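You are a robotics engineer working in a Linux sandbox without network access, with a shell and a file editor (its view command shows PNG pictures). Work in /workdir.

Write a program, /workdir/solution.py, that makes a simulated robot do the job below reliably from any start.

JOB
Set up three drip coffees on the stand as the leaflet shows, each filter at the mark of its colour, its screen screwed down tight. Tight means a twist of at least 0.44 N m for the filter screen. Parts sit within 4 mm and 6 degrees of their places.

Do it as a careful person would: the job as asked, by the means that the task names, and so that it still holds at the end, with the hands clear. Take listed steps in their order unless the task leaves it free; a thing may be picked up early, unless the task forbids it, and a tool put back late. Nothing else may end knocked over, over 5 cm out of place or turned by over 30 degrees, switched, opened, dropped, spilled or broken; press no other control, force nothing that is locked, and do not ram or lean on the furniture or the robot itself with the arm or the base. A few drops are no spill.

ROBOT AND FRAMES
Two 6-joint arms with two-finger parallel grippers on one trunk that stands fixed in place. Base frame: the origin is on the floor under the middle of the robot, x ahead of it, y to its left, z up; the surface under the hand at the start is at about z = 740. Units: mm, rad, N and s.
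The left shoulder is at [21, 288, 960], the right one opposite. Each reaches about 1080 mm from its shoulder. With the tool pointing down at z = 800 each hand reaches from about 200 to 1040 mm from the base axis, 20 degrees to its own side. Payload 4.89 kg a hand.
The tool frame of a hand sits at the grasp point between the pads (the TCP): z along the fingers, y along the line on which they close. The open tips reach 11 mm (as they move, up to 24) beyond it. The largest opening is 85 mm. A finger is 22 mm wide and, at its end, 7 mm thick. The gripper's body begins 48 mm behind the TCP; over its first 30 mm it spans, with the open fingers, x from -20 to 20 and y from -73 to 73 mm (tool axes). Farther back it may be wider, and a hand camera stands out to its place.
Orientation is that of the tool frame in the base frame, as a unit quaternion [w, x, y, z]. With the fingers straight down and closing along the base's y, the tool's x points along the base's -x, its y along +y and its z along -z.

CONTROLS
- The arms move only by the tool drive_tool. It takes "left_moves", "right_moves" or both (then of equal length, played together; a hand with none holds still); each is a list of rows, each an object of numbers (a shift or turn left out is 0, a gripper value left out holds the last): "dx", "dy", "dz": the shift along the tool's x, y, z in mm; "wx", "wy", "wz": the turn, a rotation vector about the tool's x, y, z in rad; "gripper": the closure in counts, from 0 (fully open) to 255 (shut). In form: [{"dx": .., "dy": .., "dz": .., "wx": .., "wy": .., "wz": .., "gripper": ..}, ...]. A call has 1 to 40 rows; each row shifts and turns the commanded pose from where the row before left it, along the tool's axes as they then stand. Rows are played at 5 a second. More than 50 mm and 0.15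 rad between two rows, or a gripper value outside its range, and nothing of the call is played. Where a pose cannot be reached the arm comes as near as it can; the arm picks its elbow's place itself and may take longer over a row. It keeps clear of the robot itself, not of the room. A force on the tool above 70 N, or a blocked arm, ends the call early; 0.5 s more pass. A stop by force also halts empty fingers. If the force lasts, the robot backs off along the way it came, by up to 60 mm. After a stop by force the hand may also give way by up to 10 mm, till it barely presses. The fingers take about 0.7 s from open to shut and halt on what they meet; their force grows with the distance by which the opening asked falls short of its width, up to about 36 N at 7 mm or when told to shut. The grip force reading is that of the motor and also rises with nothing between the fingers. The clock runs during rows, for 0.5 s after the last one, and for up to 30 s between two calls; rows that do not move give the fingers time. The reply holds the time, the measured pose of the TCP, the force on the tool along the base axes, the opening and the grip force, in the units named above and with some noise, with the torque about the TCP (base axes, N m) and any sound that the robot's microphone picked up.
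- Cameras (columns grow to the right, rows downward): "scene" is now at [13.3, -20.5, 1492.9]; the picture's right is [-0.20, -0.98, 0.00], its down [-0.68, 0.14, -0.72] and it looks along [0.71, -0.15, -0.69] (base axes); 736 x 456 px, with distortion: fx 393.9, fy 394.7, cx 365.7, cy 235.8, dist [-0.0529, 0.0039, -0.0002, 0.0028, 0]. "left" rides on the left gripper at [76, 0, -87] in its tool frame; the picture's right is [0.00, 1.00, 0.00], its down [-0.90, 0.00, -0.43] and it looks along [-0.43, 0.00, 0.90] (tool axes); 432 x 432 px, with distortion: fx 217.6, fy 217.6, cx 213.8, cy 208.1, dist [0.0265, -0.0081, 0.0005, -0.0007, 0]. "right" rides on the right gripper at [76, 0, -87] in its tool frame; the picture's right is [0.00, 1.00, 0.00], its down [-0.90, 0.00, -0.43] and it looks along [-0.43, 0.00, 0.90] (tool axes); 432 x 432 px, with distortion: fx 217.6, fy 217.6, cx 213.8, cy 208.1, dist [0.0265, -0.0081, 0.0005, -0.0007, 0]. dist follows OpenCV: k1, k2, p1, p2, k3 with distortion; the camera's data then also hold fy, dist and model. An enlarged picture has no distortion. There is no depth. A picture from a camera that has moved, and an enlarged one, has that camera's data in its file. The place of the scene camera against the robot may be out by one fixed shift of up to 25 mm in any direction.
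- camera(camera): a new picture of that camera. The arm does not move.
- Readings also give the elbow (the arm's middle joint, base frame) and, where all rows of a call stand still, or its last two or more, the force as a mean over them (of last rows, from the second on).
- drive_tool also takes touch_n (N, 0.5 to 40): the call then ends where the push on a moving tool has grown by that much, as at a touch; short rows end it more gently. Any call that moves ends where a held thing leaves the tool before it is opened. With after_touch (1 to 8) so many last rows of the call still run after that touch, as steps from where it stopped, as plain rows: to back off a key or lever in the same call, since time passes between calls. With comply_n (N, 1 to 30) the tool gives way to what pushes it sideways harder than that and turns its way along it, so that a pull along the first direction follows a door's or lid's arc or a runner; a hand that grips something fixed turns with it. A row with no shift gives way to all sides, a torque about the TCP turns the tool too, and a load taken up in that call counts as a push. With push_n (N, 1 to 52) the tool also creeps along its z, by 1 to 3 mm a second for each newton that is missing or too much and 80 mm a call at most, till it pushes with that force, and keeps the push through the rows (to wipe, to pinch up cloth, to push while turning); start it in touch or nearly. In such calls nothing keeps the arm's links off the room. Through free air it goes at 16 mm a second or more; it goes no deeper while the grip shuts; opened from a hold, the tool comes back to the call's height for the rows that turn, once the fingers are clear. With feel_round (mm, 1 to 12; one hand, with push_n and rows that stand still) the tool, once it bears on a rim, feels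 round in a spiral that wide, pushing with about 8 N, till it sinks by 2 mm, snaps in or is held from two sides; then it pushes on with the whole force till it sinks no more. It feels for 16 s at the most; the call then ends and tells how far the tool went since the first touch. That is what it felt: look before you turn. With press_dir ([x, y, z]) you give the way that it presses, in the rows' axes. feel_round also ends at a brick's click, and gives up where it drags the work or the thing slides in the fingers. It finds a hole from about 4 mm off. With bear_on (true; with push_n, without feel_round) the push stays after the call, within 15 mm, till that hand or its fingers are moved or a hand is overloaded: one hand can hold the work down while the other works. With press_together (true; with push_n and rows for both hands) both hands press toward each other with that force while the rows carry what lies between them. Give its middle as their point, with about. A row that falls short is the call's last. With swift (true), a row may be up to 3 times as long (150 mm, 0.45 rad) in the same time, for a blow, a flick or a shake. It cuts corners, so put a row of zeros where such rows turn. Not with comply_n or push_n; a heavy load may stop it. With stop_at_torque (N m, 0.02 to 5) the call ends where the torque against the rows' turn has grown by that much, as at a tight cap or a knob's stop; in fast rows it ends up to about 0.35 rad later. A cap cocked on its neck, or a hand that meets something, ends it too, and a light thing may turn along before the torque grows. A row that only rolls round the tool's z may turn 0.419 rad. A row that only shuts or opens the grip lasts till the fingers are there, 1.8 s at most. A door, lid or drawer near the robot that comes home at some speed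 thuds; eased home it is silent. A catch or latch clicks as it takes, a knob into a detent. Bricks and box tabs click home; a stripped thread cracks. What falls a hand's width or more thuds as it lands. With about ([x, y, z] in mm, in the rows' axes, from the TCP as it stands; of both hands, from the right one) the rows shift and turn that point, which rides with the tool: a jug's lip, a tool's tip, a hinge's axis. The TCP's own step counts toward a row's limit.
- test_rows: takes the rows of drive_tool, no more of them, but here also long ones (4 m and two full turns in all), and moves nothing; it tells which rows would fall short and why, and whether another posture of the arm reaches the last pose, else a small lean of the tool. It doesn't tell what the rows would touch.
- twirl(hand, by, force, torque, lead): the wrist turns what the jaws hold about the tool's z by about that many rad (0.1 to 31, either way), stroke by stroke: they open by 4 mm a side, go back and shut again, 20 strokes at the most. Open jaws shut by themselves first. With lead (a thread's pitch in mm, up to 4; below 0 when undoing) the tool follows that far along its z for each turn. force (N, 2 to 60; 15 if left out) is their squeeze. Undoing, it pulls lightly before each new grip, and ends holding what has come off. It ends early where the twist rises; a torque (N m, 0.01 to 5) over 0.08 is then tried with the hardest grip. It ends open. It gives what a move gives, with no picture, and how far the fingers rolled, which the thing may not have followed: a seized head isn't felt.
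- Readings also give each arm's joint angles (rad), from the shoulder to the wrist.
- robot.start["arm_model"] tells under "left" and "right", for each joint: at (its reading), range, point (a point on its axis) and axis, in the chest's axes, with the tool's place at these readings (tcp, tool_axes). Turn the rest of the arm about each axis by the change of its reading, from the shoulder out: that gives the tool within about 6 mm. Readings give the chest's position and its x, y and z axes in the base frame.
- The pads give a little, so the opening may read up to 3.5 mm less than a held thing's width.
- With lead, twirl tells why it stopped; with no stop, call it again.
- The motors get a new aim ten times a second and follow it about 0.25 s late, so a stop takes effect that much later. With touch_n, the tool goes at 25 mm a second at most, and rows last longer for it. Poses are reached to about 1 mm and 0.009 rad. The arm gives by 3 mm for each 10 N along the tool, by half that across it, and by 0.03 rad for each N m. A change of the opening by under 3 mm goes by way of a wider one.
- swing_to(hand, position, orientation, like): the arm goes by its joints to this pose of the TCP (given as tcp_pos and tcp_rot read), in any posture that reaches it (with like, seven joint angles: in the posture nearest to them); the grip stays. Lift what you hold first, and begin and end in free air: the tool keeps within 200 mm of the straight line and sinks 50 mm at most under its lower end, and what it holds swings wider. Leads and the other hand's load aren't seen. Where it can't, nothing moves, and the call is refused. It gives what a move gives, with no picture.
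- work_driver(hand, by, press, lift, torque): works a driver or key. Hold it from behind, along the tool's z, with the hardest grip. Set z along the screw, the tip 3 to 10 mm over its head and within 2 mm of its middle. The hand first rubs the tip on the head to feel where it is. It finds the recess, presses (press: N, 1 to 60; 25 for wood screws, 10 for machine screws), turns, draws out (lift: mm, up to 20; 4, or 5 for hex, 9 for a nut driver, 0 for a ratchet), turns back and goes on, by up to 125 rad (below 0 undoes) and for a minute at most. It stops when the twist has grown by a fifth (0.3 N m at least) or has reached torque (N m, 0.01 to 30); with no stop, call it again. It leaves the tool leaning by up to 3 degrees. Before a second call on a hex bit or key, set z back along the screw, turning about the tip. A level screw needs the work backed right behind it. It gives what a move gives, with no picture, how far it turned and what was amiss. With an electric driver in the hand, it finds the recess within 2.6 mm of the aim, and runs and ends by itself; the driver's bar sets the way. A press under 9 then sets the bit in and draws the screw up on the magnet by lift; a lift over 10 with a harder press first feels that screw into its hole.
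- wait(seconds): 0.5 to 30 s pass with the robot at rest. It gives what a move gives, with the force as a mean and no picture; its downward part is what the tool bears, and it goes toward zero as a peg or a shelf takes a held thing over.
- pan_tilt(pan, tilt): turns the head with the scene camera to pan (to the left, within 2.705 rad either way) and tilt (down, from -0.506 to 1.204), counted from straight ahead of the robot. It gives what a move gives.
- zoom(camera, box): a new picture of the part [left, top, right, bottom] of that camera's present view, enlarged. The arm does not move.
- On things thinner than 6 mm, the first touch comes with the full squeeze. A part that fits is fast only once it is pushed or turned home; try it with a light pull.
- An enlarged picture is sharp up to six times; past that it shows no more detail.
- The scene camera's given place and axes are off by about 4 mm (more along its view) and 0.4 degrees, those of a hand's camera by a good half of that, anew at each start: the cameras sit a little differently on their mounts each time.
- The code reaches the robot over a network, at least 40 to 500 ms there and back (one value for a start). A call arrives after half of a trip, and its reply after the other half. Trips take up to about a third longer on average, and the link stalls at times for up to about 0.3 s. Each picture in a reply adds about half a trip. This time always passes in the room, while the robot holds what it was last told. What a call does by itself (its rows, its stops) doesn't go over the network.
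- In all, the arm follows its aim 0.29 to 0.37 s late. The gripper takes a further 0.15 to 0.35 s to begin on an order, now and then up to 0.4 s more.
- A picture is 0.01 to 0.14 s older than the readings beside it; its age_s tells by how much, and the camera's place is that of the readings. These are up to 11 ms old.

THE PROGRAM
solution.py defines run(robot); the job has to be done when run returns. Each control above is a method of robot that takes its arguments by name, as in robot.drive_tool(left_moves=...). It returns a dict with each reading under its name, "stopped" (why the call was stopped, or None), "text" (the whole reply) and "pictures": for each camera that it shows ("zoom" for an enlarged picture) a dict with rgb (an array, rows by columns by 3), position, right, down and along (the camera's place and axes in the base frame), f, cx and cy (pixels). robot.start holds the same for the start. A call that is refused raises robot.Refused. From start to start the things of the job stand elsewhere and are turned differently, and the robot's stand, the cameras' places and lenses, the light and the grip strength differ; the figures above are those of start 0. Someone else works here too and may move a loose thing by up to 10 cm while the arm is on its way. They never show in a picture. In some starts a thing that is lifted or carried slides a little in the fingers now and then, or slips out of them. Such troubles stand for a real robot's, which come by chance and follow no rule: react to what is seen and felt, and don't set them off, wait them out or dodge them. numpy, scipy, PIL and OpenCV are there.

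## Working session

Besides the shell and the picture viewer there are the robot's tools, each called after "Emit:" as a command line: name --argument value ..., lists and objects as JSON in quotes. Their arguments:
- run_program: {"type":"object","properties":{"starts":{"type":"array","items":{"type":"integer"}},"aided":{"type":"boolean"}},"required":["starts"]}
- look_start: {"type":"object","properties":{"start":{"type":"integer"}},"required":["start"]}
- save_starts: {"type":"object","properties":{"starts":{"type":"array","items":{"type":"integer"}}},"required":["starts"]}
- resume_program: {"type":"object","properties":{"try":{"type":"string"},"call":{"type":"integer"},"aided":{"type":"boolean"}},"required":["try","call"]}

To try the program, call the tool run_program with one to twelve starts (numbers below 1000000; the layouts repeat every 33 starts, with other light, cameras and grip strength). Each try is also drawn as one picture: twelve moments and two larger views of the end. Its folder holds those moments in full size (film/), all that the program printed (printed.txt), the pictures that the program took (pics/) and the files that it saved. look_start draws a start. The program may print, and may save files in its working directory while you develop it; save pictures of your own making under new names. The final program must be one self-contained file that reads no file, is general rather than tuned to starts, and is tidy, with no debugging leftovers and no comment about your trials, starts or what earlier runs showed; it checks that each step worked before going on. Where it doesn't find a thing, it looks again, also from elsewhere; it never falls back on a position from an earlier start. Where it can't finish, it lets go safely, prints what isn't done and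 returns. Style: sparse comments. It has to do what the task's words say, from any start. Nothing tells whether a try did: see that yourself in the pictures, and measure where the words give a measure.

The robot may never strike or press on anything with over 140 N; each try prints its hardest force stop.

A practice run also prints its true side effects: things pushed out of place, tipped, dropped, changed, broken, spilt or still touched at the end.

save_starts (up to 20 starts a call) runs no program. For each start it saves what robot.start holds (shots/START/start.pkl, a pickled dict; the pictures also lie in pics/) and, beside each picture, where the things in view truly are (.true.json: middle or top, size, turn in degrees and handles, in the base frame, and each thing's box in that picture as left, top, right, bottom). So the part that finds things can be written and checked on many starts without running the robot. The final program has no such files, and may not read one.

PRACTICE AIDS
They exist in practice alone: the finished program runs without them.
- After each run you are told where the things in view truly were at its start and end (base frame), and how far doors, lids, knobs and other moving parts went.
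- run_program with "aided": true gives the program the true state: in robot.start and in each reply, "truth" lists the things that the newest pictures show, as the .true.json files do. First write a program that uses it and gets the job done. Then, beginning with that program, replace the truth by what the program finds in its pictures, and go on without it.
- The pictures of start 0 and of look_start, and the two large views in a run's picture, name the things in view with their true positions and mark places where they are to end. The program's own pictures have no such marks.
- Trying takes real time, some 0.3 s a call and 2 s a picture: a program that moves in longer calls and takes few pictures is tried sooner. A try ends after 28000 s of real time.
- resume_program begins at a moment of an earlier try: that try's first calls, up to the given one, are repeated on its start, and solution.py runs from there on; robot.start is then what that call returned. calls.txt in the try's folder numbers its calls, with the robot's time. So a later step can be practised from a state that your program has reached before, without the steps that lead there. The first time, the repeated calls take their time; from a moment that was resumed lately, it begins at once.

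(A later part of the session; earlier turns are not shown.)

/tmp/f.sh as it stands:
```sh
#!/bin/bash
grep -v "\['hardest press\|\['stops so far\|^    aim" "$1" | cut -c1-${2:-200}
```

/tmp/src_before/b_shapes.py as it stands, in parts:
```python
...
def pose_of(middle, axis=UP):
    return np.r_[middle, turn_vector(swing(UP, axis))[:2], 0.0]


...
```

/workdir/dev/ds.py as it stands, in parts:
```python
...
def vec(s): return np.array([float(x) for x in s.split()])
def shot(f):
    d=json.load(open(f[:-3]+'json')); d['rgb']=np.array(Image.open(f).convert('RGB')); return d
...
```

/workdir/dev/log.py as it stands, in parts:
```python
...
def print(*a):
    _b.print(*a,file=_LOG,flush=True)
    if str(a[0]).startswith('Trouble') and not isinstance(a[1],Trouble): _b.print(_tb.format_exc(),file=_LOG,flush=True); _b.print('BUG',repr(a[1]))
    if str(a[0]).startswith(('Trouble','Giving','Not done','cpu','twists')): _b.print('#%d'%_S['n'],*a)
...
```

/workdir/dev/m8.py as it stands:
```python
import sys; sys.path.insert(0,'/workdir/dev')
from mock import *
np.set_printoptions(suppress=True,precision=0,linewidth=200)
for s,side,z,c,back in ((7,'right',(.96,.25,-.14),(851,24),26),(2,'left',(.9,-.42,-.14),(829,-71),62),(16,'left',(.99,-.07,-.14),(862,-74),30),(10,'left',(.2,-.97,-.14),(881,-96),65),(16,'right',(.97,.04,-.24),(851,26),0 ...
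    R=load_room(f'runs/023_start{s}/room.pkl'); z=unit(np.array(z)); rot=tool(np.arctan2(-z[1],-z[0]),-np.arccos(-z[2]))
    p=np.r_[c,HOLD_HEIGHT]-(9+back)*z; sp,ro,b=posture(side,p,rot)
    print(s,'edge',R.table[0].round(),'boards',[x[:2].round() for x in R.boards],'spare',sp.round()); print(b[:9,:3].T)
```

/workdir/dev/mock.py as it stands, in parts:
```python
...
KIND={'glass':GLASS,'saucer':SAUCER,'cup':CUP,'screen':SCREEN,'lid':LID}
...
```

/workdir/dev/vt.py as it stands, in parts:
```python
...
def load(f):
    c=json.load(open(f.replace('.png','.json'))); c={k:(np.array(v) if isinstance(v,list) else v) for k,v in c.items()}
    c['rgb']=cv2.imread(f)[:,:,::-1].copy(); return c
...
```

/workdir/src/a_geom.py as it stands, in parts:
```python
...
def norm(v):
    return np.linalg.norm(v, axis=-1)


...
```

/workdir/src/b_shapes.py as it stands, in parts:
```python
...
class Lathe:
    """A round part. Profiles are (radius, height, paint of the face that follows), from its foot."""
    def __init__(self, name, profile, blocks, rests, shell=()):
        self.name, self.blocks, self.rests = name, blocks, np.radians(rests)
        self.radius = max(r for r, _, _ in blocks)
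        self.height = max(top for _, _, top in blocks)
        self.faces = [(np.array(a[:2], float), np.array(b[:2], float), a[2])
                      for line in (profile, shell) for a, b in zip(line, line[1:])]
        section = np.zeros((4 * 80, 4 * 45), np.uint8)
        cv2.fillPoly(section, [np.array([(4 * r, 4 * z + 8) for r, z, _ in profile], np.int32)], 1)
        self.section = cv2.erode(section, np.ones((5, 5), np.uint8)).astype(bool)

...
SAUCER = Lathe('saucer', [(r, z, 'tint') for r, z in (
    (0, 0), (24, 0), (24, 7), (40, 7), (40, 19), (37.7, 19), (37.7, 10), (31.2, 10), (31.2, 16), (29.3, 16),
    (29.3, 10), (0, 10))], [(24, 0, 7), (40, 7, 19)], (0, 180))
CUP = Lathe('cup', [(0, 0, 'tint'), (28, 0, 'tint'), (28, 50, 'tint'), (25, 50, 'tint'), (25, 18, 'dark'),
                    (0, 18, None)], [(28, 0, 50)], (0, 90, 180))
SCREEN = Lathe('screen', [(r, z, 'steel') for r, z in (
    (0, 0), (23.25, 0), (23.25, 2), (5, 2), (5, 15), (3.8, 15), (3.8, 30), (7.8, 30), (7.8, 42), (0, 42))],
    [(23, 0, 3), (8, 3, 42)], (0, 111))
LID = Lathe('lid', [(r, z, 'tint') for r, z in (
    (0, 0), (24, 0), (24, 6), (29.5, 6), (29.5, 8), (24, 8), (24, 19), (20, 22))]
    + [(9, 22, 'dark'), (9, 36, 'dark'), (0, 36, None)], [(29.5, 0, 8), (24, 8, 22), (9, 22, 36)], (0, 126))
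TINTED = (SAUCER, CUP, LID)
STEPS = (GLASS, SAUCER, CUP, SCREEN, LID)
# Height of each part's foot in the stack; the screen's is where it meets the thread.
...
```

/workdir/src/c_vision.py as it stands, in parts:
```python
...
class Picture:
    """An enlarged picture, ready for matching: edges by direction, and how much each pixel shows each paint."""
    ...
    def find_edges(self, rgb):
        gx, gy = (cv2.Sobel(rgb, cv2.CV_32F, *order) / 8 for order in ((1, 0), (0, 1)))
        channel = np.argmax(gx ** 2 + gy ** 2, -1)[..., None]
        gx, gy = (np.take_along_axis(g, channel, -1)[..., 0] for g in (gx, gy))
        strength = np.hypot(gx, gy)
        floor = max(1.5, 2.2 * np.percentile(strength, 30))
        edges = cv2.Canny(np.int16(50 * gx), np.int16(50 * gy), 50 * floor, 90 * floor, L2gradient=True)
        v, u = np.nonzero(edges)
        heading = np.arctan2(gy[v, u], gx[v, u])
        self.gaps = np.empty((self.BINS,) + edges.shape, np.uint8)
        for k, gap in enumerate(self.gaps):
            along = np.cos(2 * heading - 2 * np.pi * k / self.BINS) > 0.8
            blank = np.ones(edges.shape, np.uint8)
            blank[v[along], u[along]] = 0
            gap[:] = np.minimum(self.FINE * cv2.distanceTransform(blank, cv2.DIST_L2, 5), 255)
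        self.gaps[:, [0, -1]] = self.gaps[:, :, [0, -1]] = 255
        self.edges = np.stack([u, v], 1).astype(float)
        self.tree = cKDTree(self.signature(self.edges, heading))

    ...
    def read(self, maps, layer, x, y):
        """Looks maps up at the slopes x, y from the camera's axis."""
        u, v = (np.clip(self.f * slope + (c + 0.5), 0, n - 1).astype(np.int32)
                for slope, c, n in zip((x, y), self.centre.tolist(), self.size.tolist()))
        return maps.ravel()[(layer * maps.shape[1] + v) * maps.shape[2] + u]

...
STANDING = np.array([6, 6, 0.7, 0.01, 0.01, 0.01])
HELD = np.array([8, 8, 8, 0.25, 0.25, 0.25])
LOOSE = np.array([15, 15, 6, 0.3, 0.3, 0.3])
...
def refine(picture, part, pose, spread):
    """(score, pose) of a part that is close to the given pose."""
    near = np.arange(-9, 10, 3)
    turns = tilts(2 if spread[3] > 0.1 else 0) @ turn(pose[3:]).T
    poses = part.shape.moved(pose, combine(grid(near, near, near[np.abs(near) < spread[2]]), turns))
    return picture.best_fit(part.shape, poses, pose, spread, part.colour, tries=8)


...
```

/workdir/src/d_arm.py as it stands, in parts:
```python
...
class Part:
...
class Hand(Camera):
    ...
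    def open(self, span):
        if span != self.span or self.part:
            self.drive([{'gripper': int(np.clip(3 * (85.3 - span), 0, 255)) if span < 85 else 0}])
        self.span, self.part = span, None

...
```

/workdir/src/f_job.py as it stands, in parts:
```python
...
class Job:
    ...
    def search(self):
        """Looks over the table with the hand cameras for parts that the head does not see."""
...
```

```bash
cd /workdir && cat dev/mock.py; cat dev/tw.py; python dev/m8.py
```

```text
"""Kinematic mock: checks the planner on true layouts without the simulator."""
import sys,pickle,json,time,glob
sys.path.insert(0,'/workdir')
import numpy as np
src=''.join(open(f).read() for f in sorted(glob.glob('/workdir/src/[a-y]_*.py')))
exec(compile(src,'sol','exec'))
KIND={'glass':GLASS,'saucer':SAUCER,'cup':CUP,'screen':SCREEN,'lid':LID}
def load_room(f):
    r=pickle.load(open(f,'rb')); R=Room()
    R.stand,R.table,R.leaflet,R.boards,R.marks=r['stand'],r['table'],r['leaflet'],r['boards'],r['marks']
    for n,c,p,w in r['parts']:
        P=Part(KIND[n],c,p); P.well=w; R.parts.append(P)
    return R
class Bot:
    Refused=RuntimeError
    def __init__(s):
        s.start=pickle.load(open('/workdir/shots/3/start.pkl','rb')); s.rows=0; s.calls=0
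        s.p={k:PARKED[k].copy() for k in SIDES}; s.R={k:tool(np.pi) for k in SIDES}
        s.start.update(s.rd())
    def rd(s):
        d={'stopped':None,'t':s.rows*.2+s.calls*.9}
        for k in SIDES:
            d[k+'_tcp_pos']=s.p[k].tolist(); d[k+'_tcp_rot']=np.roll(Rotation.from_matrix(s.R[k]).as_quat(),1).tolist(); d[k+'_wrist_torque']=[0,0,0]
        return d
    def drive_tool(s,**kw):
        s.calls+=1
        for k in SIDES:
            for r in kw.get(k+'_moves',[]):
                d=np.array([r.get(a,0) for a in('dx','dy','dz')],float); w=np.array([r.get(a,0) for a in('wx','wy','wz')],float)
                assert norm(d)<=50 and (norm(w)<=.15 or (norm(w[:2])==0 and norm(w)<=.419)),r
                s.p[k]=s.p[k]+s.R[k]@d; s.R[k]=s.R[k]@turn(w); s.rows+=1
                sp,ro,_=posture(k,s.p[k],s.R[k])
                if sp<-0.5: print('   !! out of reach',k,np.round(s.p[k]),round(float(sp),1))
        return s.rd()
import re,sys
for f in sys.argv[1:]:
    L=open(f).read().split('\n'); out=None
    for l in L:
        if 'TIGHTEN' in l: out=[]; first=None; last=None; tot=0; n=0
        m=re.match(r"\s+#\d+ tw (\w+) (\S+) (\S+) \[(.*?)\] \[(.*?)\] (\S+) hd (\S+) \(\[(.*)\], ",l)
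        if m and out is not None:
            y=dict(re.findall(r"\('(\w+)', (\S+?)\)",m[8]))
            if len(y)<2: continue
            rel=float(y['cup'])-float(y['een']); z=float(m[5].split(',')[2])
            if last is not None:
                d=(rel-last+30)%360-30; tot+=d
            last=rel
            if z>880: out.append('%d%s'%(tot,'!'*(m[1]=='True')))
            elif float(m[4].split(',')[2])>40 and (not out[-1].startswith('%d:'%tot)): out.append('%d:%.2f'%(tot,float(m[2])))
            n+=1
        if l.startswith('  twist') and out: print(f.split('/')[1],n,' '.join(out),'=>',re.findall(r'\((.*?)\)',l)[-1][:4]); out=None
7 edge 642.0 boards [array([866., 245.]), array([ 865., -387.])] spare 179.0
[[ 586.  566.  579.  630.  608.  586.  566.  592.  562.]
 [ -45.  -50.  -48. -183. -132.  -82.  -36. -181. -194.]
 [ 899.  902.  849.  800.  800.  800.  800.  848.  896.]]
2 edge 594.0 boards [array([818., 145.]), array([ 816., -485.])] spare 219.0
[[548. 530. 542. 593. 571. 549. 529. 560. 533.]
 [ 60.  68.  63. 198. 147.  97.  51. 194. 205.]
 [904. 906. 854. 805. 805. 805. 805. 856. 907.]]
16 edge 659.0 boards [array([869., 247.]), array([ 869., -394.])] spare 120.0
[[584. 565. 578. 646. 617. 589. 563. 602. 567.]
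 [-54. -53. -50.  77.  30. -17. -60.  83. 105.]
 [899. 902. 850. 800. 800. 800. 800. 843. 885.]]
10 edge 658.0 boards [array([868., 226.]), array([ 867., -386.])] spare -1.0
[[818. 814. 796. 789. 784. 778. 774. 740. 693.]
 [210. 230. 213. 358. 303. 249. 199. 346. 350.]
 [904. 907. 859. 814. 814. 814. 814. 849. 884.]]
16 edge 659.0 boards [array([869., 247.]), array([ 869., -394.])] spare 142.0
[[ 608.  588.  596.  651.  625.  600.  577.  608.  572.]
 [  16.   15.   10. -124.  -75.  -26.   18. -127. -145.]
 [ 920.  925.  872.  824.  824.  824.  824.  867.  911.]]
```

```bash
cd /workdir && python dev/tw.py runs/023_start*/log.txt runs/022_start*/log.txt; grep " tw " runs/023_start13/log.txt | cut -c1-170 | sed -n 1,60p
```

```text
023_start13 15 0 321 642 740! 742:0.25 745:0.35 748:0.42 751:0.49 754:0.34 757:0.57 759:0.59 => 0.61
023_start13 28 0 320 640 735! 738:0.29 741:0.22 744:0.42 746:0.56 747:0.53 748:0.47 749:0.50 750:0.52 751:0.60 752:0.60 751:0.56 752:0.53 => 0.57
023_start13 13 0 321 642 738! 739:-0.02 741:0.30 743:0.39 745:0.45 748:0.56 750:0.61 752:0.66 => 0.60
023_start16 50 0 320 640 722! 726:0.01 729:0.07 732:0.09 736:0.22 739:0.30 741:0.43 744:0.49 747:0.54 748:0.51 749:0.56 750:0.57 => 0.56
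023_start5 48 0 322 638 738! 741:0.28 744:0.34 747:0.43 750:0.47 752:0.50 755:0.49 758:0.51 759:0.49 758:0.50 759:0.58 758:0.61 759:0.67 => 0.57
023_start5 29 0 320 642 737! 740:0.34 743:0.43 745:0.43 746:0.47 748:0.49 749:0.41 748:0.43 749:0.59 751:0.61 752:0.70 => 0.56
023_start5 54 0 321 641 735! 735:-0.02 737:0.25 739:0.27 742:0.36 744:0.43 746:0.48 747:0.50 748:0.62 750:0.62 751:0.60 750:0.57 751:0.46 750:0.36 751:0.42 750:0.43 751:0.48 750:0.40 751:0.47 750:0.02 751:0.35 750:0.51 751:0.54 => 0.51
    #302 tw False 0.04 -0.04 [0.2, -3.3, 4.7] [877.3, -87.7, 900.7] 15.3 hd 41 ([('cup', -69.0), ('een', 119.0)], 302)
    #312 tw False 0.02 -0.06 [-0.1, -3.3, 5.5] [877.0, -87.6, 898.9] 16.1 hd 41 ([('cup', -69.0), ('een', 158.0)], 312)
    #318 tw False 0.0 -0.07 [1.4, 0.5, 4.4] [876.9, -88.1, 896.4] 15.5 hd 41 ([('cup', -69.0), ('een', -163.0)], 318)
    #324 tw True -0.14 0.17 [0.0, 0.4, 0.2] [877.0, -87.3, 897.0] 15.5 hd -97 ([('cup', -69.0), ('een', 99.0)], 324)
    #329 tw False -0.04 0.02 [-2.2, -0.8, 11.4] [876.8, -87.0, 871.4] 14.9 hd 112 ([('cup', -69.0), ('een', 99.0)], 329)
    #330 tw False -0.01 0.17 [-3.8, -1.8, 24.2] [876.9, -86.9, 871.3] 14.9 hd 112 ([('cup', -69.0), ('een', 99.0)], 330)
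    #331 tw False -0.04 -0.09 [-6.0, -1.9, 35.3] [877.0, -86.8, 871.2] 15.1 hd 112 ([('cup', -69.0), ('een', 99.0)], 331)
    #332 tw False 0.25 -0.13 [-7.9, -1.1, 44.3] [877.2, -86.9, 871.1] 15.1 hd 110 ([('cup', -69.0), ('een', 97.0)], 332)
    #333 tw False 0.35 -0.37 [-9.0, -1.3, 50.7] [877.2, -86.9, 871.0] 15.1 hd 106 ([('cup', -70.0), ('een', 93.0)], 333)
    #334 tw False 0.42 -0.35 [-9.6, -0.1, 57.0] [877.3, -86.7, 870.8] 15.1 hd 103 ([('cup', -70.0), ('een', 90.0)], 334)
    #335 tw False 0.49 -0.37 [-7.7, -2.3, 57.9] [877.3, -86.7, 870.8] 15.1 hd 99 ([('cup', -70.0), ('een', 87.0)], 335)
    #336 tw False 0.34 0.08 [-7.5, -0.9, 57.5] [877.4, -86.7, 870.7] 15.1 hd 96 ([('cup', -70.0), ('een', 84.0)], 336)
    #337 tw False 0.57 -0.49 [-8.0, -1.2, 59.7] [877.5, -86.6, 870.7] 15.1 hd 93 ([('cup', -70.0), ('een', 81.0)], 337)
    #338 tw False 0.59 -0.55 [-8.2, -1.5, 60.4] [877.6, -86.7, 870.7] 15.3 hd 90 ([('cup', -70.0), ('een', 79.0)], 338)
    #339 tw False 0.6 -0.71 [-7.9, -1.9, 61.3] [877.5, -87.0, 870.6] 16.1 hd 86 ([('cup', -70.0), ('een', 79.0)], 339)
    #396 tw False 0.02 0.0 [-1.4, -2.5, 6.3] [783.0, -96.1, 900.8] 16.0 hd 43 ([('cup', -75.0), ('een', -113.0)], 396)
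    #401 tw False 0.03 -0.08 [1.7, -4.3, 4.2] [782.7, -95.3, 898.7] 16.1 hd 43 ([('cup', -75.0), ('een', -73.0)], 401)
    #408 tw False 0.0 -0.06 [0.4, -3.3, 3.7] [783.2, -95.2, 896.8] 15.7 hd 44 ([('cup', -75.0), ('een', -33.0)], 408)
    #413 tw True -0.13 0.13 [0.9, -0.8, 0.9] [783.4, -95.3, 897.5] 16.1 hd -95 ([('cup', -75.0), ('een', -128.0)], 413)
    #420 tw False 0.0 0.01 [-2.0, -0.9, 13.0] [782.7, -95.4, 871.8] 15.7 hd 114 ([('cup', -75.0), ('een', -128.0)], 420)
    #421 tw False 0.04 0.15 [-3.6, -2.5, 23.1] [782.8, -95.2, 871.6] 15.7 hd 115 ([('cup', -75.0), ('een', -128.0)], 421)
    #422 tw False 0.06 0.09 [-6.1, -1.5, 37.8] [783.3, -95.0, 871.4] 15.7 hd 115 ([('cup', -75.0), ('een', -128.0)], 422)
    #423 tw False 0.29 -0.16 [-8.2, -1.5, 48.1] [783.5, -94.8, 871.3] 15.7 hd 112 ([('cup', -75.0), ('een', -131.0)], 423)
    #424 tw False 0.22 0.13 [-9.0, -1.8, 51.6] [783.6, -94.8, 871.3] 15.7 hd 108 ([('cup', -75.0), ('een', -134.0)], 424)
    #425 tw False 0.42 -0.24 [-10.3, -2.4, 55.7] [783.8, -94.7, 871.2] 15.7 hd 105 ([('cup', -75.0), ('een', -137.0)], 425)
    #426 tw False 0.56 -0.48 [-12.0, -3.8, 59.9] [784.2, -94.5, 871.0] 15.7 hd 102 ([('cup', -76.0), ('een', -140.0)], 426)
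    #427 tw False 0.53 -0.59 [-10.7, -3.6, 60.3] [784.5, -94.6, 871.0] 15.7 hd 98 ([('cup', -76.0), ('een', -141.0)], 427)
    #428 tw False 0.47 -0.5 [-11.6, -6.2, 61.1] [784.6, -94.7, 871.0] 15.7 hd 95 ([('cup', -76.0), ('een', -142.0)], 428)
    #429 tw False 0.5 -0.4 [-9.9, -6.1, 60.9] [784.6, -94.8, 871.0] 15.7 hd 91 ([('cup', -76.0), ('een', -143.0)], 429)
    #430 tw False 0.5 -0.45 [-10.0, -6.6, 60.9] [784.5, -95.0, 871.1] 15.7 hd 88 ([('cup', -76.0), ('een', -143.0)], 430)
    #431 tw False 0.49 -0.41 [-10.7, -5.7, 61.5] [784.5, -95.1, 871.1] 15.7 hd 84 ([('cup', -76.0), ('een', -143.0)], 431)
    #432 tw False 0.52 -0.44 [-11.1, -6.0, 63.2] [784.5, -95.3, 871.0] 15.7 hd 81 ([('cup', -76.0), ('een', -144.0)], 432)
    #433 tw False 0.53 -0.23 [-10.3, -3.7, 61.8] [784.2, -95.7, 870.9] 16.1 hd 78 ([('cup', -77.0), ('een', -145.0)], 433)
    #434 tw False 0.6 -0.36 [-11.9, -6.5, 61.2] [784.2, -95.6, 870.8] 16.3 hd 74 ([('cup', -77.0), ('een', -146.0)], 434)
    #435 tw False 0.6 -0.51 [-11.1, -6.4, 60.6] [784.1, -95.5, 870.8] 16.8 hd 71 ([('cup', -77.0), ('een', -147.0)], 435)
    #436 tw False 0.59 -0.45 [-14.1, -6.4, 63.1] [784.3, -95.5, 870.7] 16.8 hd 67 ([('cup', -77.0), ('een', -147.0)], 436)
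    #437 tw False 0.59 -0.42 [-13.3, -5.6, 61.3] [784.2, -95.4, 870.7] 16.8 hd 64 ([('cup', -77.0), ('een', -147.0)], 437)
    #438 tw False 0.56 -0.4 [-10.5, -5.2, 63.0] [784.1, -95.4, 870.7] 16.8 hd 61 ([('cup', -78.0), ('een', -147.0)], 438)
    #439 tw False 0.53 -0.56 [-13.1, -6.2, 61.5] [784.2, -95.3, 870.8] 16.8 hd 57 ([('cup', -78.0), ('een', -148.0)], 439)
    #440 tw False 0.4 -0.15 [-10.6, -5.1, 61.8] [784.2, -95.2, 870.8] 16.4 hd 53 ([('cup', -78.0), ('een', -148.0)], 440)
    #441 tw False 0.5 -0.39 [-13.7, -6.0, 64.0] [784.5, -95.1, 870.7] 16.4 hd 50 ([('cup', -78.0), ('een', -148.0)], 441)
    #442 tw False 0.56 -0.65 [-10.3, -5.4, 61.1] [784.4, -94.8, 870.7] 16.4 hd 47 ([('cup', -78.0), ('een', -148.0)], 442)
    #443 tw False 0.54 -0.53 [-9.8, -4.9, 60.1] [784.6, -94.7, 870.7] 16.4 hd 43 ([('cup', -78.0), ('een', -148.0)], 443)
    #485 tw False 0.02 -0.02 [-0.6, -3.0, 5.0] [691.0, -103.4, 900.7] 15.6 hd 36 ([('cup', 82.0), ('een', 169.0)], 485)
    #491 tw False 0.02 -0.04 [-2.2, -3.9, 5.9] [690.8, -103.3, 899.1] 15.6 hd 36 ([('cup', 82.0), ('een', -152.0)], 491)
    #501 tw False 0.06 -0.02 [0.4, -1.2, 5.3] [690.7, -103.8, 896.9] 16.1 hd 36 ([('cup', 82.0), ('een', -113.0)], 501)
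    #506 tw True -0.08 0.12 [0.8, -0.8, 0.5] [691.0, -102.0, 897.3] 15.3 hd -107 ([('cup', 82.0), ('een', 151.0)], 506)
    #516 tw False 0.01 0.01 [-3.1, -1.2, 14.6] [690.9, -103.2, 871.8] 14.9 hd -103 ([('cup', 82.0), ('een', 150.0)], 516)
    #517 tw False -0.01 0.0 [-4.1, -2.0, 26.2] [690.9, -103.0, 871.6] 15.2 hd -103 ([('cup', 82.0), ('een', 150.0)], 517)
    #518 tw False -0.02 0.01 [-7.9, -1.3, 42.7] [691.0, -103.1, 871.3] 15.2 hd -103 ([('cup', 82.0), ('een', 150.0)], 518)
    #519 tw False 0.3 -0.18 [-10.6, -3.4, 50.8] [691.4, -103.0, 871.2] 15.2 hd -106 ([('cup', 82.0), ('een', 148.0)], 519)
    #520 tw False 0.39 -0.27 [-10.6, -2.6, 56.9] [691.5, -103.0, 871.1] 15.2 hd -109 ([('cup', 81.0), ('een', 145.0)], 520)
    #521 tw False 0.45 -0.42 [-13.2, -3.1, 60.4] [691.8, -102.9, 871.0] 15.2 hd -113 ([('cup', 81.0), ('een', 143.0)], 521)
    #522 tw False 0.56 -0.49 [-11.6, -3.2, 58.7] [691.6, -103.0, 871.0] 15.2 hd -116 ([('cup', 81.0), ('een', 140.0)], 522)
    #523 tw False 0.61 -0.56 [-11.9, -4.9, 60.6] [691.7, -103.0, 871.0] 15.2 hd -119 ([('cup', 81.0), ('een', 138.0)], 523)
    #524 tw False 0.66 -0.58 [-11.6, -3.5, 60.4] [691.8, -103.0, 871.0] 15.4 hd -122 ([('cup', 81.0), ('een', 136.0)], 524)
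```

```bash
cd /workdir && bash /tmp/f.sh runs/023_start5/log.txt 220 | grep -v " tw " | grep -n -B6 -A6 "Trouble" | head -150; cat runs/023_start5/printed.txt | tail -30
```

```text
55-  219/ 366 #105 carry red saucer cost 7.5 0
56-  219/ 366 #105 PICK red saucer [815. 245. 757.] left head 315 lean 30 
57-  #110 refine LOOSE red saucer 0.85 [815.4 244.7 757.8] moved [0.6 0.5 2.3] tilt 8.6 truth d=[ 0.4 -0.3  0.8] tilt 0
58-    #117 feel left False short [-0.3 -1.2 -0.2] F [0.2, -0.2, -0.4]
59-    close left 80 True 79.6
60-    #119 STOP stopped in row 4 (left hand): the held thing left the tool; the commanded pose is now the measured one
61:Trouble: the left hand was stopped
62-  #127 locate scene saucer red from [819. 250. 756.] 0.76 ([818.4, 250.0, 755.7], 'tilt 0') truth d=[ 5.4  1.  -1.3] tilt 0
63-  #128 locate scene saucer red from [818. 250. 757.] 0.80 ([817.7, 249.6, 756.3], 'tilt 0') truth d=[ 4.7  0.6 -0.7] tilt 0
64-  #129 locate scene saucer red from [796. 241. 785.] 0.80 ([817.4, 249.5, 756.6], 'tilt 0') truth d=[ 4.4  0.5 -0.4] tilt 0
65-  #130 locate scene saucer red from [ 709. -643.  781.] 0.22 ([714.9, -643.3, 781.1], 'tilt 132') truth d=[ -98.1 -892.3   24.1] tilt 0
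66-  #131 locate scene saucer red from [ 734. -643.  781.] 0.22 ([714.8, -643.2, 781.1], 'tilt 132') truth d=[ -98.2 -892.2   24.1] tilt 0
67-  255/ 492 #131 stand [ 795.97 -114.99   -3.11] ['red', 'gold', 'blue'] table [ 6.5945e+02 -6.7210e+01 -1.0000e-02] leaflet [1084.36, -56.08, -0.02] boards [[870.07, 245.22, -0.02], [863.16, -385.11, -0.01]] missing [] m
--
233-  #672 refine LOOSE red lid 0.86 [ 815.6 -455.9  766.5] moved [-0.1 -0.2  0. ] tilt 0.5 truth d=[0.6 0.1 0.5] tilt 0
234-    #674 feel right False short [ 0.  -0.5  0.7] F [-0.2, 0.3, 0.3]
235-    close right 18 True 17.6
236- 1132/2325 #676 PLACE red lid [ 892.2 -121.   889. ] 0 head 60
237-  #678 refine STANDING red cup 0.43 [ 892.2 -116.6  851.6] moved [ 0.   4.4 -0.4] tilt 0.4 truth d=[-0.8  3.4 -0.4] tilt 0
238-  #678 refine LOOSE red cup 0.68 [ 893.8 -117.6  853. ] moved [1.6 3.4 1. ] tilt 5.6 truth d=[0.8 2.4 1. ] tilt 0
239:Trouble: the red cup does not sit right
240- 1135/2332 #678 SET_ASIDE
241- 1135/2332 #678 PLACE red lid [ 804.5 -392.2  766. ] None head 45
242-  #682 refine HELD red lid 0.56 [ 807.4 -393.1  782.1] moved [ 0.6 -0.4 -0.3] tilt 2.0 truth d=[ 0.4 -0.1  0.1] tilt 0
243-    held [-3.4  0.7 32.7] [  8.1  -0.9 -56.7] open 17.6
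244-    #694 feel right True short [ 0.5 -1.3 12.4] F [-0.9, 0.1, -0.2]
245-  #697 refine LOOSE red lid 0.85 [ 804.4 -393.5  766.1] moved [-0.1 -1.3  0.1] tilt 0.4 truth d=[ 0.4 -0.5  0.1] tilt 0
--
304-    held [-2.7 -0.4 21.4] [  1.2   0.3 -57.3] open 54.6
305-    #780 feel right True short [-0.1  0.7 11.9] F [0.8, 0.1, 0.0]
306-  #783 refine LOOSE red cup 0.75 [ 804.5 -266.3  772.3] moved [ 0.   0.9 -0.7] tilt 1.1 truth d=[ 0.5  0.7 -0.7] tilt 0
307- 1410/2859 #783 PUT_RIGHT
308- 1410/2861 #783 carry screen cost 17.0 None
309- 1410/2861 #783 PICK screen [1103.  224.  761.] left head 45 lean -58 broad
310:Trouble: index 0 is out of bounds for axis 0 with size 0
311-Traceback (most recent call last):
312-  File "solution.py", line 1719, in work
313-    if not self.advance():
314-           ~~~~~~~~~~~~^^
315-  File "solution.py", line 1665, in advance
316-    self.put_right(max(strays, key=lambda part: part.pose[2]))
--
355- 1432/2901 #793 stand [ 795.97 -114.99   -3.11] ['red', 'gold', 'blue'] table [ 6.5945e+02 -6.7210e+01 -1.0000e-02] leaflet [1084.27, -56.05, -0.02] boards [[868.8, 245.97, -0.01], [863.03, -385.49, -0.01]] missing [] mo
356-  truth []
357-  loose [('gold lid', [691.0, -328.0, 762.0], 1), ('blue lid', [1038.0, -376.0, 762.0], 1), ('red lid', [804.0, -395.0, 763.0], 1), ('screen', [1103.0, 224.0, 761.0], 112), ('red cup', [810.0, -270.0, 769.0], 1)]
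358- 1432/2901 #793 PUT_RIGHT
359- 1432/2903 #793 carry screen cost 17.0 None
360- 1432/2903 #793 PICK screen [1103.  224.  761.] left head 45 lean -58 broad
361:Trouble: index 0 is out of bounds for axis 0 with size 0
362-Traceback (most recent call last):
363-  File "solution.py", line 1719, in work
364-    if not self.advance():
365-           ~~~~~~~~~~~~^^
366-  File "solution.py", line 1665, in advance
367-    self.put_right(max(strays, key=lambda part: part.pose[2]))
--
411- 1457/2946 #801 PICK screen [1103.  224.  761.] left head 45 lean -58 broad
412-  #803 refine LOOSE screen -0.00 [1103.3  223.9  760.8] moved [ 0.  -0.1  0. ] tilt 112.5 truth d=[ 305.3  343.9 -105.2] tilt 0
413-  #804 locate left screen tint from [1103.  224.  761.] 0.43 ([1138.1, 189.9, 757.4], 'tilt 124') truth d=[ 340.1  309.9 -108.6] tilt 0
414-  replan
415- 1474/2966 #804 PUT_RIGHT
416- 1474/2968 #804 MAKE_WAY
417:Trouble: there is no room to move the screen
418- 1486/2998 #810 stand [ 795.97 -114.99   -3.11] ['red', 'gold', 'blue'] table [ 6.5945e+02 -6.7210e+01 -1.0000e-02] leaflet [1084.34, -55.96, -0.02] boards [[868.75, 245.67, -0.01], [863.06, -385.41, -0.01]] missing [] m
419-  truth []
420-  loose [('gold lid', [691.0, -329.0, 762.0], 1), ('blue lid', [1038.0, -377.0, 763.0], 2), ('red lid', [804.0, -395.0, 763.0], 1), ('screen', [1138.0, 190.0, 757.0], 124), ('red cup', [810.0, -270.0, 769.0], 1)]
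421- 1486/2998 #810 SEARCH
422- 1486/2998 #810 stand [ 795.97 -114.99   -3.11] ['red', 'gold', 'blue'] table [ 6.5945e+02 -6.7210e+01 -1.0000e-02] leaflet [1084.34, -55.96, -0.02] boards [[868.75, 245.67, -0.01], [863.06, -385.41, -0.01]] missing [] m
423-  truth []
424-  loose [('gold lid', [691.0, -329.0, 762.0], 1), ('blue lid', [1038.0, -377.0, 763.0], 2), ('red lid', [804.0, -395.0, 763.0], 1), ('screen', [1138.0, 190.0, 757.0], 124), ('red cup', [810.0, -270.0, 769.0], 1)]
425- 1486/2998 #810 PUT_RIGHT
426- 1486/3000 #810 MAKE_WAY
427:Trouble: there is no room to move the screen
428- 1498/3024 #815 stand [ 795.97 -114.99   -3.11] ['red', 'gold', 'blue'] table [ 6.5945e+02 -6.7210e+01 -1.0000e-02] leaflet [1084.27, -56.05, -0.02] boards [[868.87, 246.22, -0.01], [863.01, -385.42, -0.01]] missing [] m
429-  truth []
430-  loose [('gold lid', [691.0, -328.0, 762.0], 1), ('blue lid', [1038.0, -377.0, 763.0], 2), ('red lid', [804.0, -395.0, 763.0], 1), ('screen', [1138.0, 190.0, 757.0], 124), ('red cup', [810.0, -270.0, 769.0], 1)]
431- 1498/3024 #815 SEARCH
432- 1498/3024 #815 stand [ 795.97 -114.99   -3.11] ['red', 'gold', 'blue'] table [ 6.5945e+02 -6.7210e+01 -1.0000e-02] leaflet [1084.27, -56.05, -0.02] boards [[868.87, 246.22, -0.01], [863.01, -385.42, -0.01]] missing [] m
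433-  truth []
434-  loose [('gold lid', [691.0, -328.0, 762.0], 1), ('blue lid', [1038.0, -377.0, 763.0], 2), ('red lid', [804.0, -395.0, 763.0], 1), ('screen', [1138.0, 190.0, 757.0], 124), ('red cup', [810.0, -270.0, 769.0], 1)]
435- 1498/3024 #815 PUT_RIGHT
436- 1498/3026 #815 MAKE_WAY
437:Trouble: there is no room to move the screen
438- 1508/3050 #820 stand [ 795.97 -114.99   -3.11] ['red', 'gold', 'blue'] table [ 6.5945e+02 -6.7210e+01 -1.0000e-02] leaflet [1084.26, -56.04, -0.02] boards [[868.88, 246.17, -0.01], [863.05, -385.48, -0.01]] missing [] m
439-  truth []
440-  loose [('gold lid', [691.0, -329.0, 762.0], 1), ('blue lid', [1038.0, -377.0, 763.0], 2), ('red lid', [804.0, -395.0, 763.0], 1), ('screen', [1138.0, 190.0, 757.0], 124), ('red cup', [810.0, -270.0, 769.0], 1)]
441- 1508/3050 #820 SEARCH
442- 1508/3050 #820 stand [ 795.97 -114.99   -3.11] ['red', 'gold', 'blue'] table [ 6.5945e+02 -6.7210e+01 -1.0000e-02] leaflet [1084.26, -56.04, -0.02] boards [[868.88, 246.17, -0.01], [863.05, -385.48, -0.01]] missing [] m
443-  truth []
444-  loose [('gold lid', [691.0, -329.0, 762.0], 1), ('blue lid', [1038.0, -377.0, 763.0], 2), ('red lid', [804.0, -395.0, 763.0], 1), ('screen', [1138.0, 190.0, 757.0], 124), ('red cup', [810.0, -270.0, 769.0], 1)]
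445- 1508/3050 #820 PUT_RIGHT
446- 1508/3052 #820 MAKE_WAY
447:Trouble: there is no room to move the screen
448- 1519/3075 #825 stand [ 795.97 -114.99   -3.11] ['red', 'gold', 'blue'] table [ 6.5945e+02 -6.7210e+01 -1.0000e-02] leaflet [1084.27, -56.03, -0.02] boards [[868.85, 246.03, -0.01], [863.03, -385.43, -0.01]] missing [] m
449-  truth []
450-  loose [('gold lid', [691.0, -328.0, 762.0], 1), ('blue lid', [1038.0, -377.0, 763.0], 2), ('red lid', [804.0, -395.0, 763.0], 1), ('screen', [1138.0, 190.0, 757.0], 124), ('red cup', [810.0, -270.0, 769.0], 1)]
451- 1519/3075 #825 SEARCH
452- 1519/3075 #825 stand [ 795.97 -114.99   -3.11] ['red', 'gold', 'blue'] table [ 6.5945e+02 -6.7210e+01 -1.0000e-02] leaflet [1084.27, -56.03, -0.02] boards [[868.85, 246.03, -0.01], [863.03, -385.43, -0.01]] missing [] m
453-  truth []
454-  loose [('gold lid', [691.0, -328.0, 762.0], 1), ('blue lid', [1038.0, -377.0, 763.0], 2), ('red lid', [804.0, -395.0, 763.0], 1), ('screen', [1138.0, 190.0, 757.0], 124), ('red cup', [810.0, -270.0, 769.0], 1)]
455- 1519/3075 #825 PUT_RIGHT
456- 1519/3077 #825 MAKE_WAY
457:Trouble: there is no room to move the screen
458- 1529/3101 #830 stand [ 795.97 -114.99   -3.11] ['red', 'gold', 'blue'] table [ 6.5945e+02 -6.7210e+01 -1.0000e-02] leaflet [1084.27, -56.04, -0.02] boards [[869.01, 245.37, -0.01], [862.98, -385.5, -0.01]] missing [] mo
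459-  truth []
460-  loose [('gold lid', [691.0, -328.0, 762.0], 1), ('blue lid', [1038.0, -377.0, 763.0], 2), ('red lid', [804.0, -395.0, 763.0], 1), ('screen', [1138.0, 190.0, 757.0], 124), ('red cup', [810.0, -270.0, 769.0], 1)]
461- 1529/3101 #830 SEARCH
462- 1529/3101 #830 stand [ 795.97 -114.99   -3.11] ['red', 'gold', 'blue'] table [ 6.5945e+02 -6.7210e+01 -1.0000e-02] leaflet [1084.27, -56.04, -0.02] boards [[869.01, 245.37, -0.01], [862.98, -385.5, -0.01]] missing [] mo
463-  truth []
464-  loose [('gold lid', [691.0, -328.0, 762.0], 1), ('blue lid', [1038.0, -377.0, 763.0], 2), ('red lid', [804.0, -395.0, 763.0], 1), ('screen', [1138.0, 190.0, 757.0], 124), ('red cup', [810.0, -270.0, 769.0], 1)]
465- 1529/3101 #830 PUT_RIGHT
466- 1529/3103 #830 MAKE_WAY
467:Trouble: there is no room to move the screen
468- 1540/3126 #835 stand [ 795.97 -114.99   -3.11] ['red', 'gold', 'blue'] table [ 6.5945e+02 -6.7210e+01 -1.0000e-02] leaflet [1084.26, -56.05, -0.02] boards [[868.78, 245.81, -0.01], [863.06, -385.52, -0.01]] missing [] m
469-  truth []
470-  loose [('gold lid', [691.0, -329.0, 762.0], 1), ('blue lid', [1038.0, -377.0, 763.0], 2), ('red lid', [804.0, -395.0, 763.0], 1), ('screen', [1138.0, 190.0, 757.0], 124), ('red cup', [810.0, -270.0, 769.0], 1)]
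471- 1540/3126 #835 SEARCH
472- 1540/3126 #835 stand [ 795.97 -114.99   -3.11] ['red', 'gold', 'blue'] table [ 6.5945e+02 -6.7210e+01 -1.0000e-02] leaflet [1084.26, -56.05, -0.02] boards [[868.78, 245.81, -0.01], [863.06, -385.52, -0.01]] missing [] m
473-  truth []
474-  loose [('gold lid', [691.0, -329.0, 762.0], 1), ('blue lid', [1038.0, -377.0, 763.0], 2), ('red lid', [804.0, -395.0, 763.0], 1), ('screen', [1138.0, 190.0, 757.0], 124), ('red cup', [810.0, -270.0, 769.0], 1)]
475- 1540/3126 #835 PUT_RIGHT
476- 1540/3128 #835 MAKE_WAY
477:Trouble: there is no room to move the screen
478-Giving up.
479- 1540/3129 #835 LEAVE
480-Not done at well 1: cup, screen, lid, screwing the screen tight
481-Not done at well 2: lid
482-Not done at well 3: lid
483-twists {1: 0.57, 2: 0.51}
#119 Trouble: the left hand was stopped
#678 Trouble: the red cup does not sit right
solution.py:279: RuntimeWarning: overflow encountered in multiply
  gap[:] = np.minimum(self.FINE * cv2.distanceTransform(blank, cv2.DIST_L2, 5), 255)
BUG IndexError('index 0 is out of bounds for axis 0 with size 0')
#787 Trouble: index 0 is out of bounds for axis 0 with size 0
BUG IndexError('index 0 is out of bounds for axis 0 with size 0')
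#795 Trouble: index 0 is out of bounds for axis 0 with size 0
#804 Trouble: there is no room to move the screen
#810 Trouble: there is no room to move the screen
#815 Trouble: there is no room to move the screen
#820 Trouble: there is no room to move the screen
#825 Trouble: there is no room to move the screen
#830 Trouble: there is no room to move the screen
#835 Trouble: there is no room to move the screen
#835 Giving up.
#835 Not done at well 1: cup, screen, lid, screwing the screen tight
#835 Not done at well 2: lid
#835 Not done at well 3: lid
#835 twists {1: 0.57, 2: 0.51}
#835 cpu 404 s, real 3129 s, robot 1540 s, peak 283 MB
```

```bash
cd /workdir && head -12 runs/023_start5/calls.txt | cut -c1-200; ls runs/023_start5/pics | head -12; ls runs/023_start5/pics | wc -l; cat dev/ds.py; cat runs/023_start5/pics/$(ls runs/023_start5/pics | grep zoom.json | sed -n 20p)
```

```text
1 2.7 s drive_tool
2 5.2 s drive_tool
3 6.3 s pan_tilt
4 6.3 s zoom
5 6.7 s zoom
6 7.0 s zoom
7 7.3 s zoom
8 32.6 s drive_tool
9 32.7 s zoom
10 35.7 s drive_tool
11 35.8 s zoom
12 39.2 s drive_tool
000_left.json
000_left.png
000_right.json
000_right.png
000_scene.json
000_scene.png
005_zoom.json
005_zoom.png
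006_zoom.json
006_zoom.png
007_zoom.json
007_zoom.png
372
"""Dataset of close-ups from logged runs."""
import re,glob,os,json,pickle,numpy as np
from PIL import Image
def vec(s): return np.array([float(x) for x in s.split()])
def shot(f):
    d=json.load(open(f[:-3]+'json')); d['rgb']=np.array(Image.open(f).convert('RGB')); return d
def items(pattern='/workdir/runs/0[12][781]_*/'):
    for d in sorted(glob.glob(pattern)):
        if not os.path.exists(d+'room.pkl') or not os.path.exists(d+'log.txt'): continue
        calls=[int(l.split()[0]) for l in open(d+'calls.txt') if l.split() and l.split()[-1]=='zoom']
        pics=sorted(glob.glob(d+'pics/*_zoom.png'),key=lambda f:int(os.path.basename(f).split('_')[0]))
        pic=dict(zip(calls,pics)); room=pickle.load(open(d+'room.pkl','rb'))
        L=open(d+'log.txt').read().split('\n'); side=None; ctx=None; lean=0
        for i,l in enumerate(L):
            m=re.search(r'PICK (.*?) \[.*\] (\w+) head (\S+) lean (\S+)',l)
            if m: side,ctx,lean,name=m[2],'pick',float(m[4]),m[1]
            m=re.search(r'PLACE (.*?) \[(.*)\] (\w+) head',l)
            if m: ctx='place'; goal=vec(m[2]); well=m[3]; name=m[1]; felt=False
            if 'REVIEW' in l: ctx='review'
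            if 'feel' in l: felt=True
            m=re.match(r'\s+#(\d+) measure (.*?) (\d\.\d\d) \[(.*?)\] moved \[(.*?)\] tilt (\S+) truth d=\[(.*?)\] tilt (\d+)',l)
            if m and ctx!='review':
                kind=ctx if ctx=='pick' else 'held' if 'held' in L[i+1] else 'check' if felt else 'seat'
                est=vec(m[4])
                yield dict(run=d.split('/')[-2],n=int(m[1]),file=pic.get(int(m[1])),name=m[2],score=float(m[3]),est=est,prior=est-vec(m[5]),tilt=float(m[6]),
                    truth=est-vec(m[7]),ttilt=int(m[8]),kind=kind,lean=lean,mount=room['mounts'][side],goal=goal if ctx=='place' else None,well=well if ctx=='place' else None,line=i,L=L)
{"position": [922.5, 496.1, 965.4], "right": [0.8644, -0.5029, 0.0093], "down": [-0.4876, -0.8332, 0.2607], "along": [-0.1233, -0.23, -0.9653], "f": 250.5, "cx": 218.1, "cy": 225.1, "age_s": 0.033}
```

```bash
cd /workdir && cp -r src src_023 && python - <<'E'
import re
def sub(f,a,b,n=1):
    s=open(f).read(); assert s.count(a)==n,(f,a,s.count(a)); open(f,'w').write(s.replace(a,b))
# shapes
sub('src/b_shapes.py',"TINTED = (SAUCER, CUP, LID)\n",
"""CUP_WITH_SCREEN = Lathe('cup', CUP.profile[:4] + [(25, 18, None)] + [(r, z + 18, p) for r, z, p in SCREEN.profile[1:]],
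                        CUP.blocks, (0,))
TINTED = (SAUCER, CUP, LID)
""")
sub('src/b_shapes.py',"self.name, self.blocks, self.rests = name, blocks, np.radians(rests)","self.name, self.profile, self.blocks, self.rests = name, profile, blocks, np.radians(rests)")
# vision
sub('src/c_vision.py',"""        v, u = np.nonzero(edges)
""","""        edges[0, 0] = 255
        v, u = np.nonzero(edges)
""")
sub('src/c_vision.py',"gap[:] = np.minimum(self.FINE * cv2.distanceTransform(blank, cv2.DIST_L2, 5), 255)","gap[:] = self.FINE * np.minimum(cv2.distanceTransform(blank, cv2.DIST_L2, 5), 255 // self.FINE)")
sub('src/c_vision.py',"HELD = np.array(","LEVEL = np.array([6, 6, 4, 0.01, 0.01, 0.01])\nHELD = np.array(")
E
cat > dev/ds2.py <<'E'
"""Close-ups from runs with the newer log format."""
import re,glob,os,json,pickle,numpy as np
from ds import vec,shot
def items(pattern='/workdir/runs/02[2-9]_*/'):
    for d in sorted(glob.glob(pattern)):
        if not os.path.exists(d+'room.pkl') or not os.path.exists(d+'log.txt'): continue
        calls=[int(l.split()[0]) for l in open(d+'calls.txt') if l.split() and l.split()[-1]=='zoom']
        pics=sorted(glob.glob(d+'pics/*_zoom.png'),key=lambda f:int(os.path.basename(f).split('_')[0]))
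        pic=dict(zip(calls,pics)); room=pickle.load(open(d+'room.pkl','rb'))
        L=open(d+'log.txt').read().split('\n'); side=ctx=None; lean=0
        for i,l in enumerate(L):
            m=re.search(r'PICK (.*?) \[.*\] (\w+) head (\S+) lean (\S+)',l)
            if m: side,ctx,lean,name=m[2],'pick',float(m[4]),m[1]
            m=re.search(r'PLACE (.*?) \[(.*)\] (\w+) head',l)
            if m: ctx='place'; name=m[1]
            if 'REVIEW' in l: ctx='review'
            m=re.match(r'\s+#(\d+) refine (\w+) (.*?) (-?\d\.\d\d) \[(.*?)\] moved \[(.*?)\] tilt (\S+) truth d=\[(.*?)\] tilt (\d+)',l)
            if m and ctx!='review':
                est=vec(m[5])
                yield dict(run=d.split('/')[-2],n=int(m[1]),file=pic.get(int(m[1])),spread=m[2],name=m[3],score=float(m[4]),est=est,prior=est-vec(m[6]),tilt=float(m[7]),
                    truth=est-vec(m[8]),ttilt=int(m[9]),ctx=ctx,carried=name,lean=lean,mount=room['mounts'][side])
E
cat > dev/t9.py <<'E'
import sys; sys.path.insert(0,'/workdir/dev')
from mock import *
import ds2
np.set_printoptions(suppress=True,precision=1,linewidth=200)
def part(name):
    w=name.split(); return Part(KIND[w[-1]],w[0] if len(w)>1 else 'tint',None)
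for it in ds2.items():
    if it['ctx']=='place' and it['carried'].endswith('lid') and it['name'].endswith('cup') and it['spread']=='STANDING':
        P=Picture(ds2.shot(it['file']),it['mount']); p=part(it['name']); q=Part(CUP_WITH_SCREEN,p.colour,None); seat=pose_of(it['prior'])
        out=[refine(P,x,seat,sp) for x in (p,q) for sp in (STANDING,LOOSE)]
        print(it['run'],it['n'],it['name'],it['lean'],*['%.2f %s %.0f|'%(s,o[:3]-it['truth'],np.degrees(norm(o[3:]))) for s,o in out])
for it in ds2.items():
    if it['ctx']=='pick' and it['spread']=='LOOSE' and it['score']>0.3:
        P=Picture(ds2.shot(it['file']),it['mount']); p=part(it['name'])
        s,o=refine(P,p,pose_of(it['est']),LEVEL)
        if it['tilt']>2 or it['ttilt']>1 or s<it['score']-0.03: print(it['run'],it['n'],it['name'],it['lean'],'free %.2f tilt %.1f true %d'%(it['score'],it['tilt'],it['ttilt']),it['est']-it['truth'],'level %.2f'%s,o[:3]-it['truth'])
E
export OMP_NUM_THREADS=1 OPENBLAS_NUM_THREADS=1; python dev/t9.py
```

```text
023_start13 543 blue cup 10.0 0.78 [-0.2  0.9  0.1] 0| 0.78 [-0.2  0.9  0.1] 0| 0.96 [-0.2  0.9  0.2] 0| 0.97 [-0.2  0.9  0.3] 0|
023_start13 571 gold cup 0.0 0.75 [ 0.2  0.5 -0.5] 0| 0.67 [1.  0.3 0. ] 2| 0.87 [ 0.1  0.4 -0.3] 0| 0.87 [ 0.1  0.5 -0.3] 0|
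023_start13 590 red cup 38.0 0.63 [ 0.7  0.2 -0.1] 0| 0.63 [0.5 0.2 0. ] 1| 0.77 [ 0.9  0.3 -0.2] 0| 0.78 [ 1.   0.4 -0.3] 1|
023_start5 678 red cup 10.0 0.83 [0.9 0.3 0.1] 0| 0.58 [-0.1  0.3  1.7] 6| 0.96 [0.8 0.3 0.3] 0| 0.97 [0.8 0.3 0.3] 0|
023_start10 147 gold saucer 0.0 free 0.89 tilt 1.3 true 1 [-0.3  0.1 -0.1] level 0.86 [-0.3  0.1  0.1]
023_start10 202 red cup 38.0 free 0.93 tilt 11.8 true 12 [-0.2  0.3 -1.3] level 0.56 [ 3.9 -0.1 -1.6]
023_start10 255 blue cup 30.0 free 0.98 tilt 13.7 true 13 [-0.2 -0.1  0.1] level 0.64 [5. 0. 0.]
023_start13 92 glass 30.0 free 0.92 tilt 12.4 true 13 [0.7 0.  0.1] level 0.46 [8.5 0.5 1.2]
023_start16 177 gold saucer 0.0 free 0.92 tilt 6.7 true 7 [0.5 0.2 0. ] level 0.66 [ 0.2 -0.1  0.4]
023_start2 110 glass 0.0 free 0.76 tilt 13.7 true 14 [-0.9 -0.3  0.1] level 0.32 [-7.1 -0.9 -2.5]
023_start2 139 blue saucer 38.0 free 0.91 tilt 6.5 true 7 [ 0.1 -0.1  0.3] level 0.75 [ 0.1  0.5 -2.2]
023_start2 240 blue cup 0.0 free 0.83 tilt 9.3 true 10 [-1.1 -0.8 -0.9] level 0.42 [-5.3 -1.2 -0.1]
023_start5 110 red saucer 30.0 free 0.85 tilt 8.6 true 0 [ 0.4 -0.3  0.8] level 0.86 [ 0.1 -0.2  0.7]
023_start5 134 red saucer 30.0 free 0.79 tilt 10.1 true 0 [ 0.8 -0.6 -0.4] level 0.84 [0.4 0.3 0.6]
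023_start5 213 red cup 0.0 free 0.92 tilt 0.8 true 0 [ 0.2 -1.  -0.9] level 0.83 [ 0.3 -0.9 -0.8]
023_start7 160 gold saucer 0.0 free 0.94 tilt 1.4 true 1 [0.4 0.2 0.2] level 0.90 [0.3 0.3 0.4]
```

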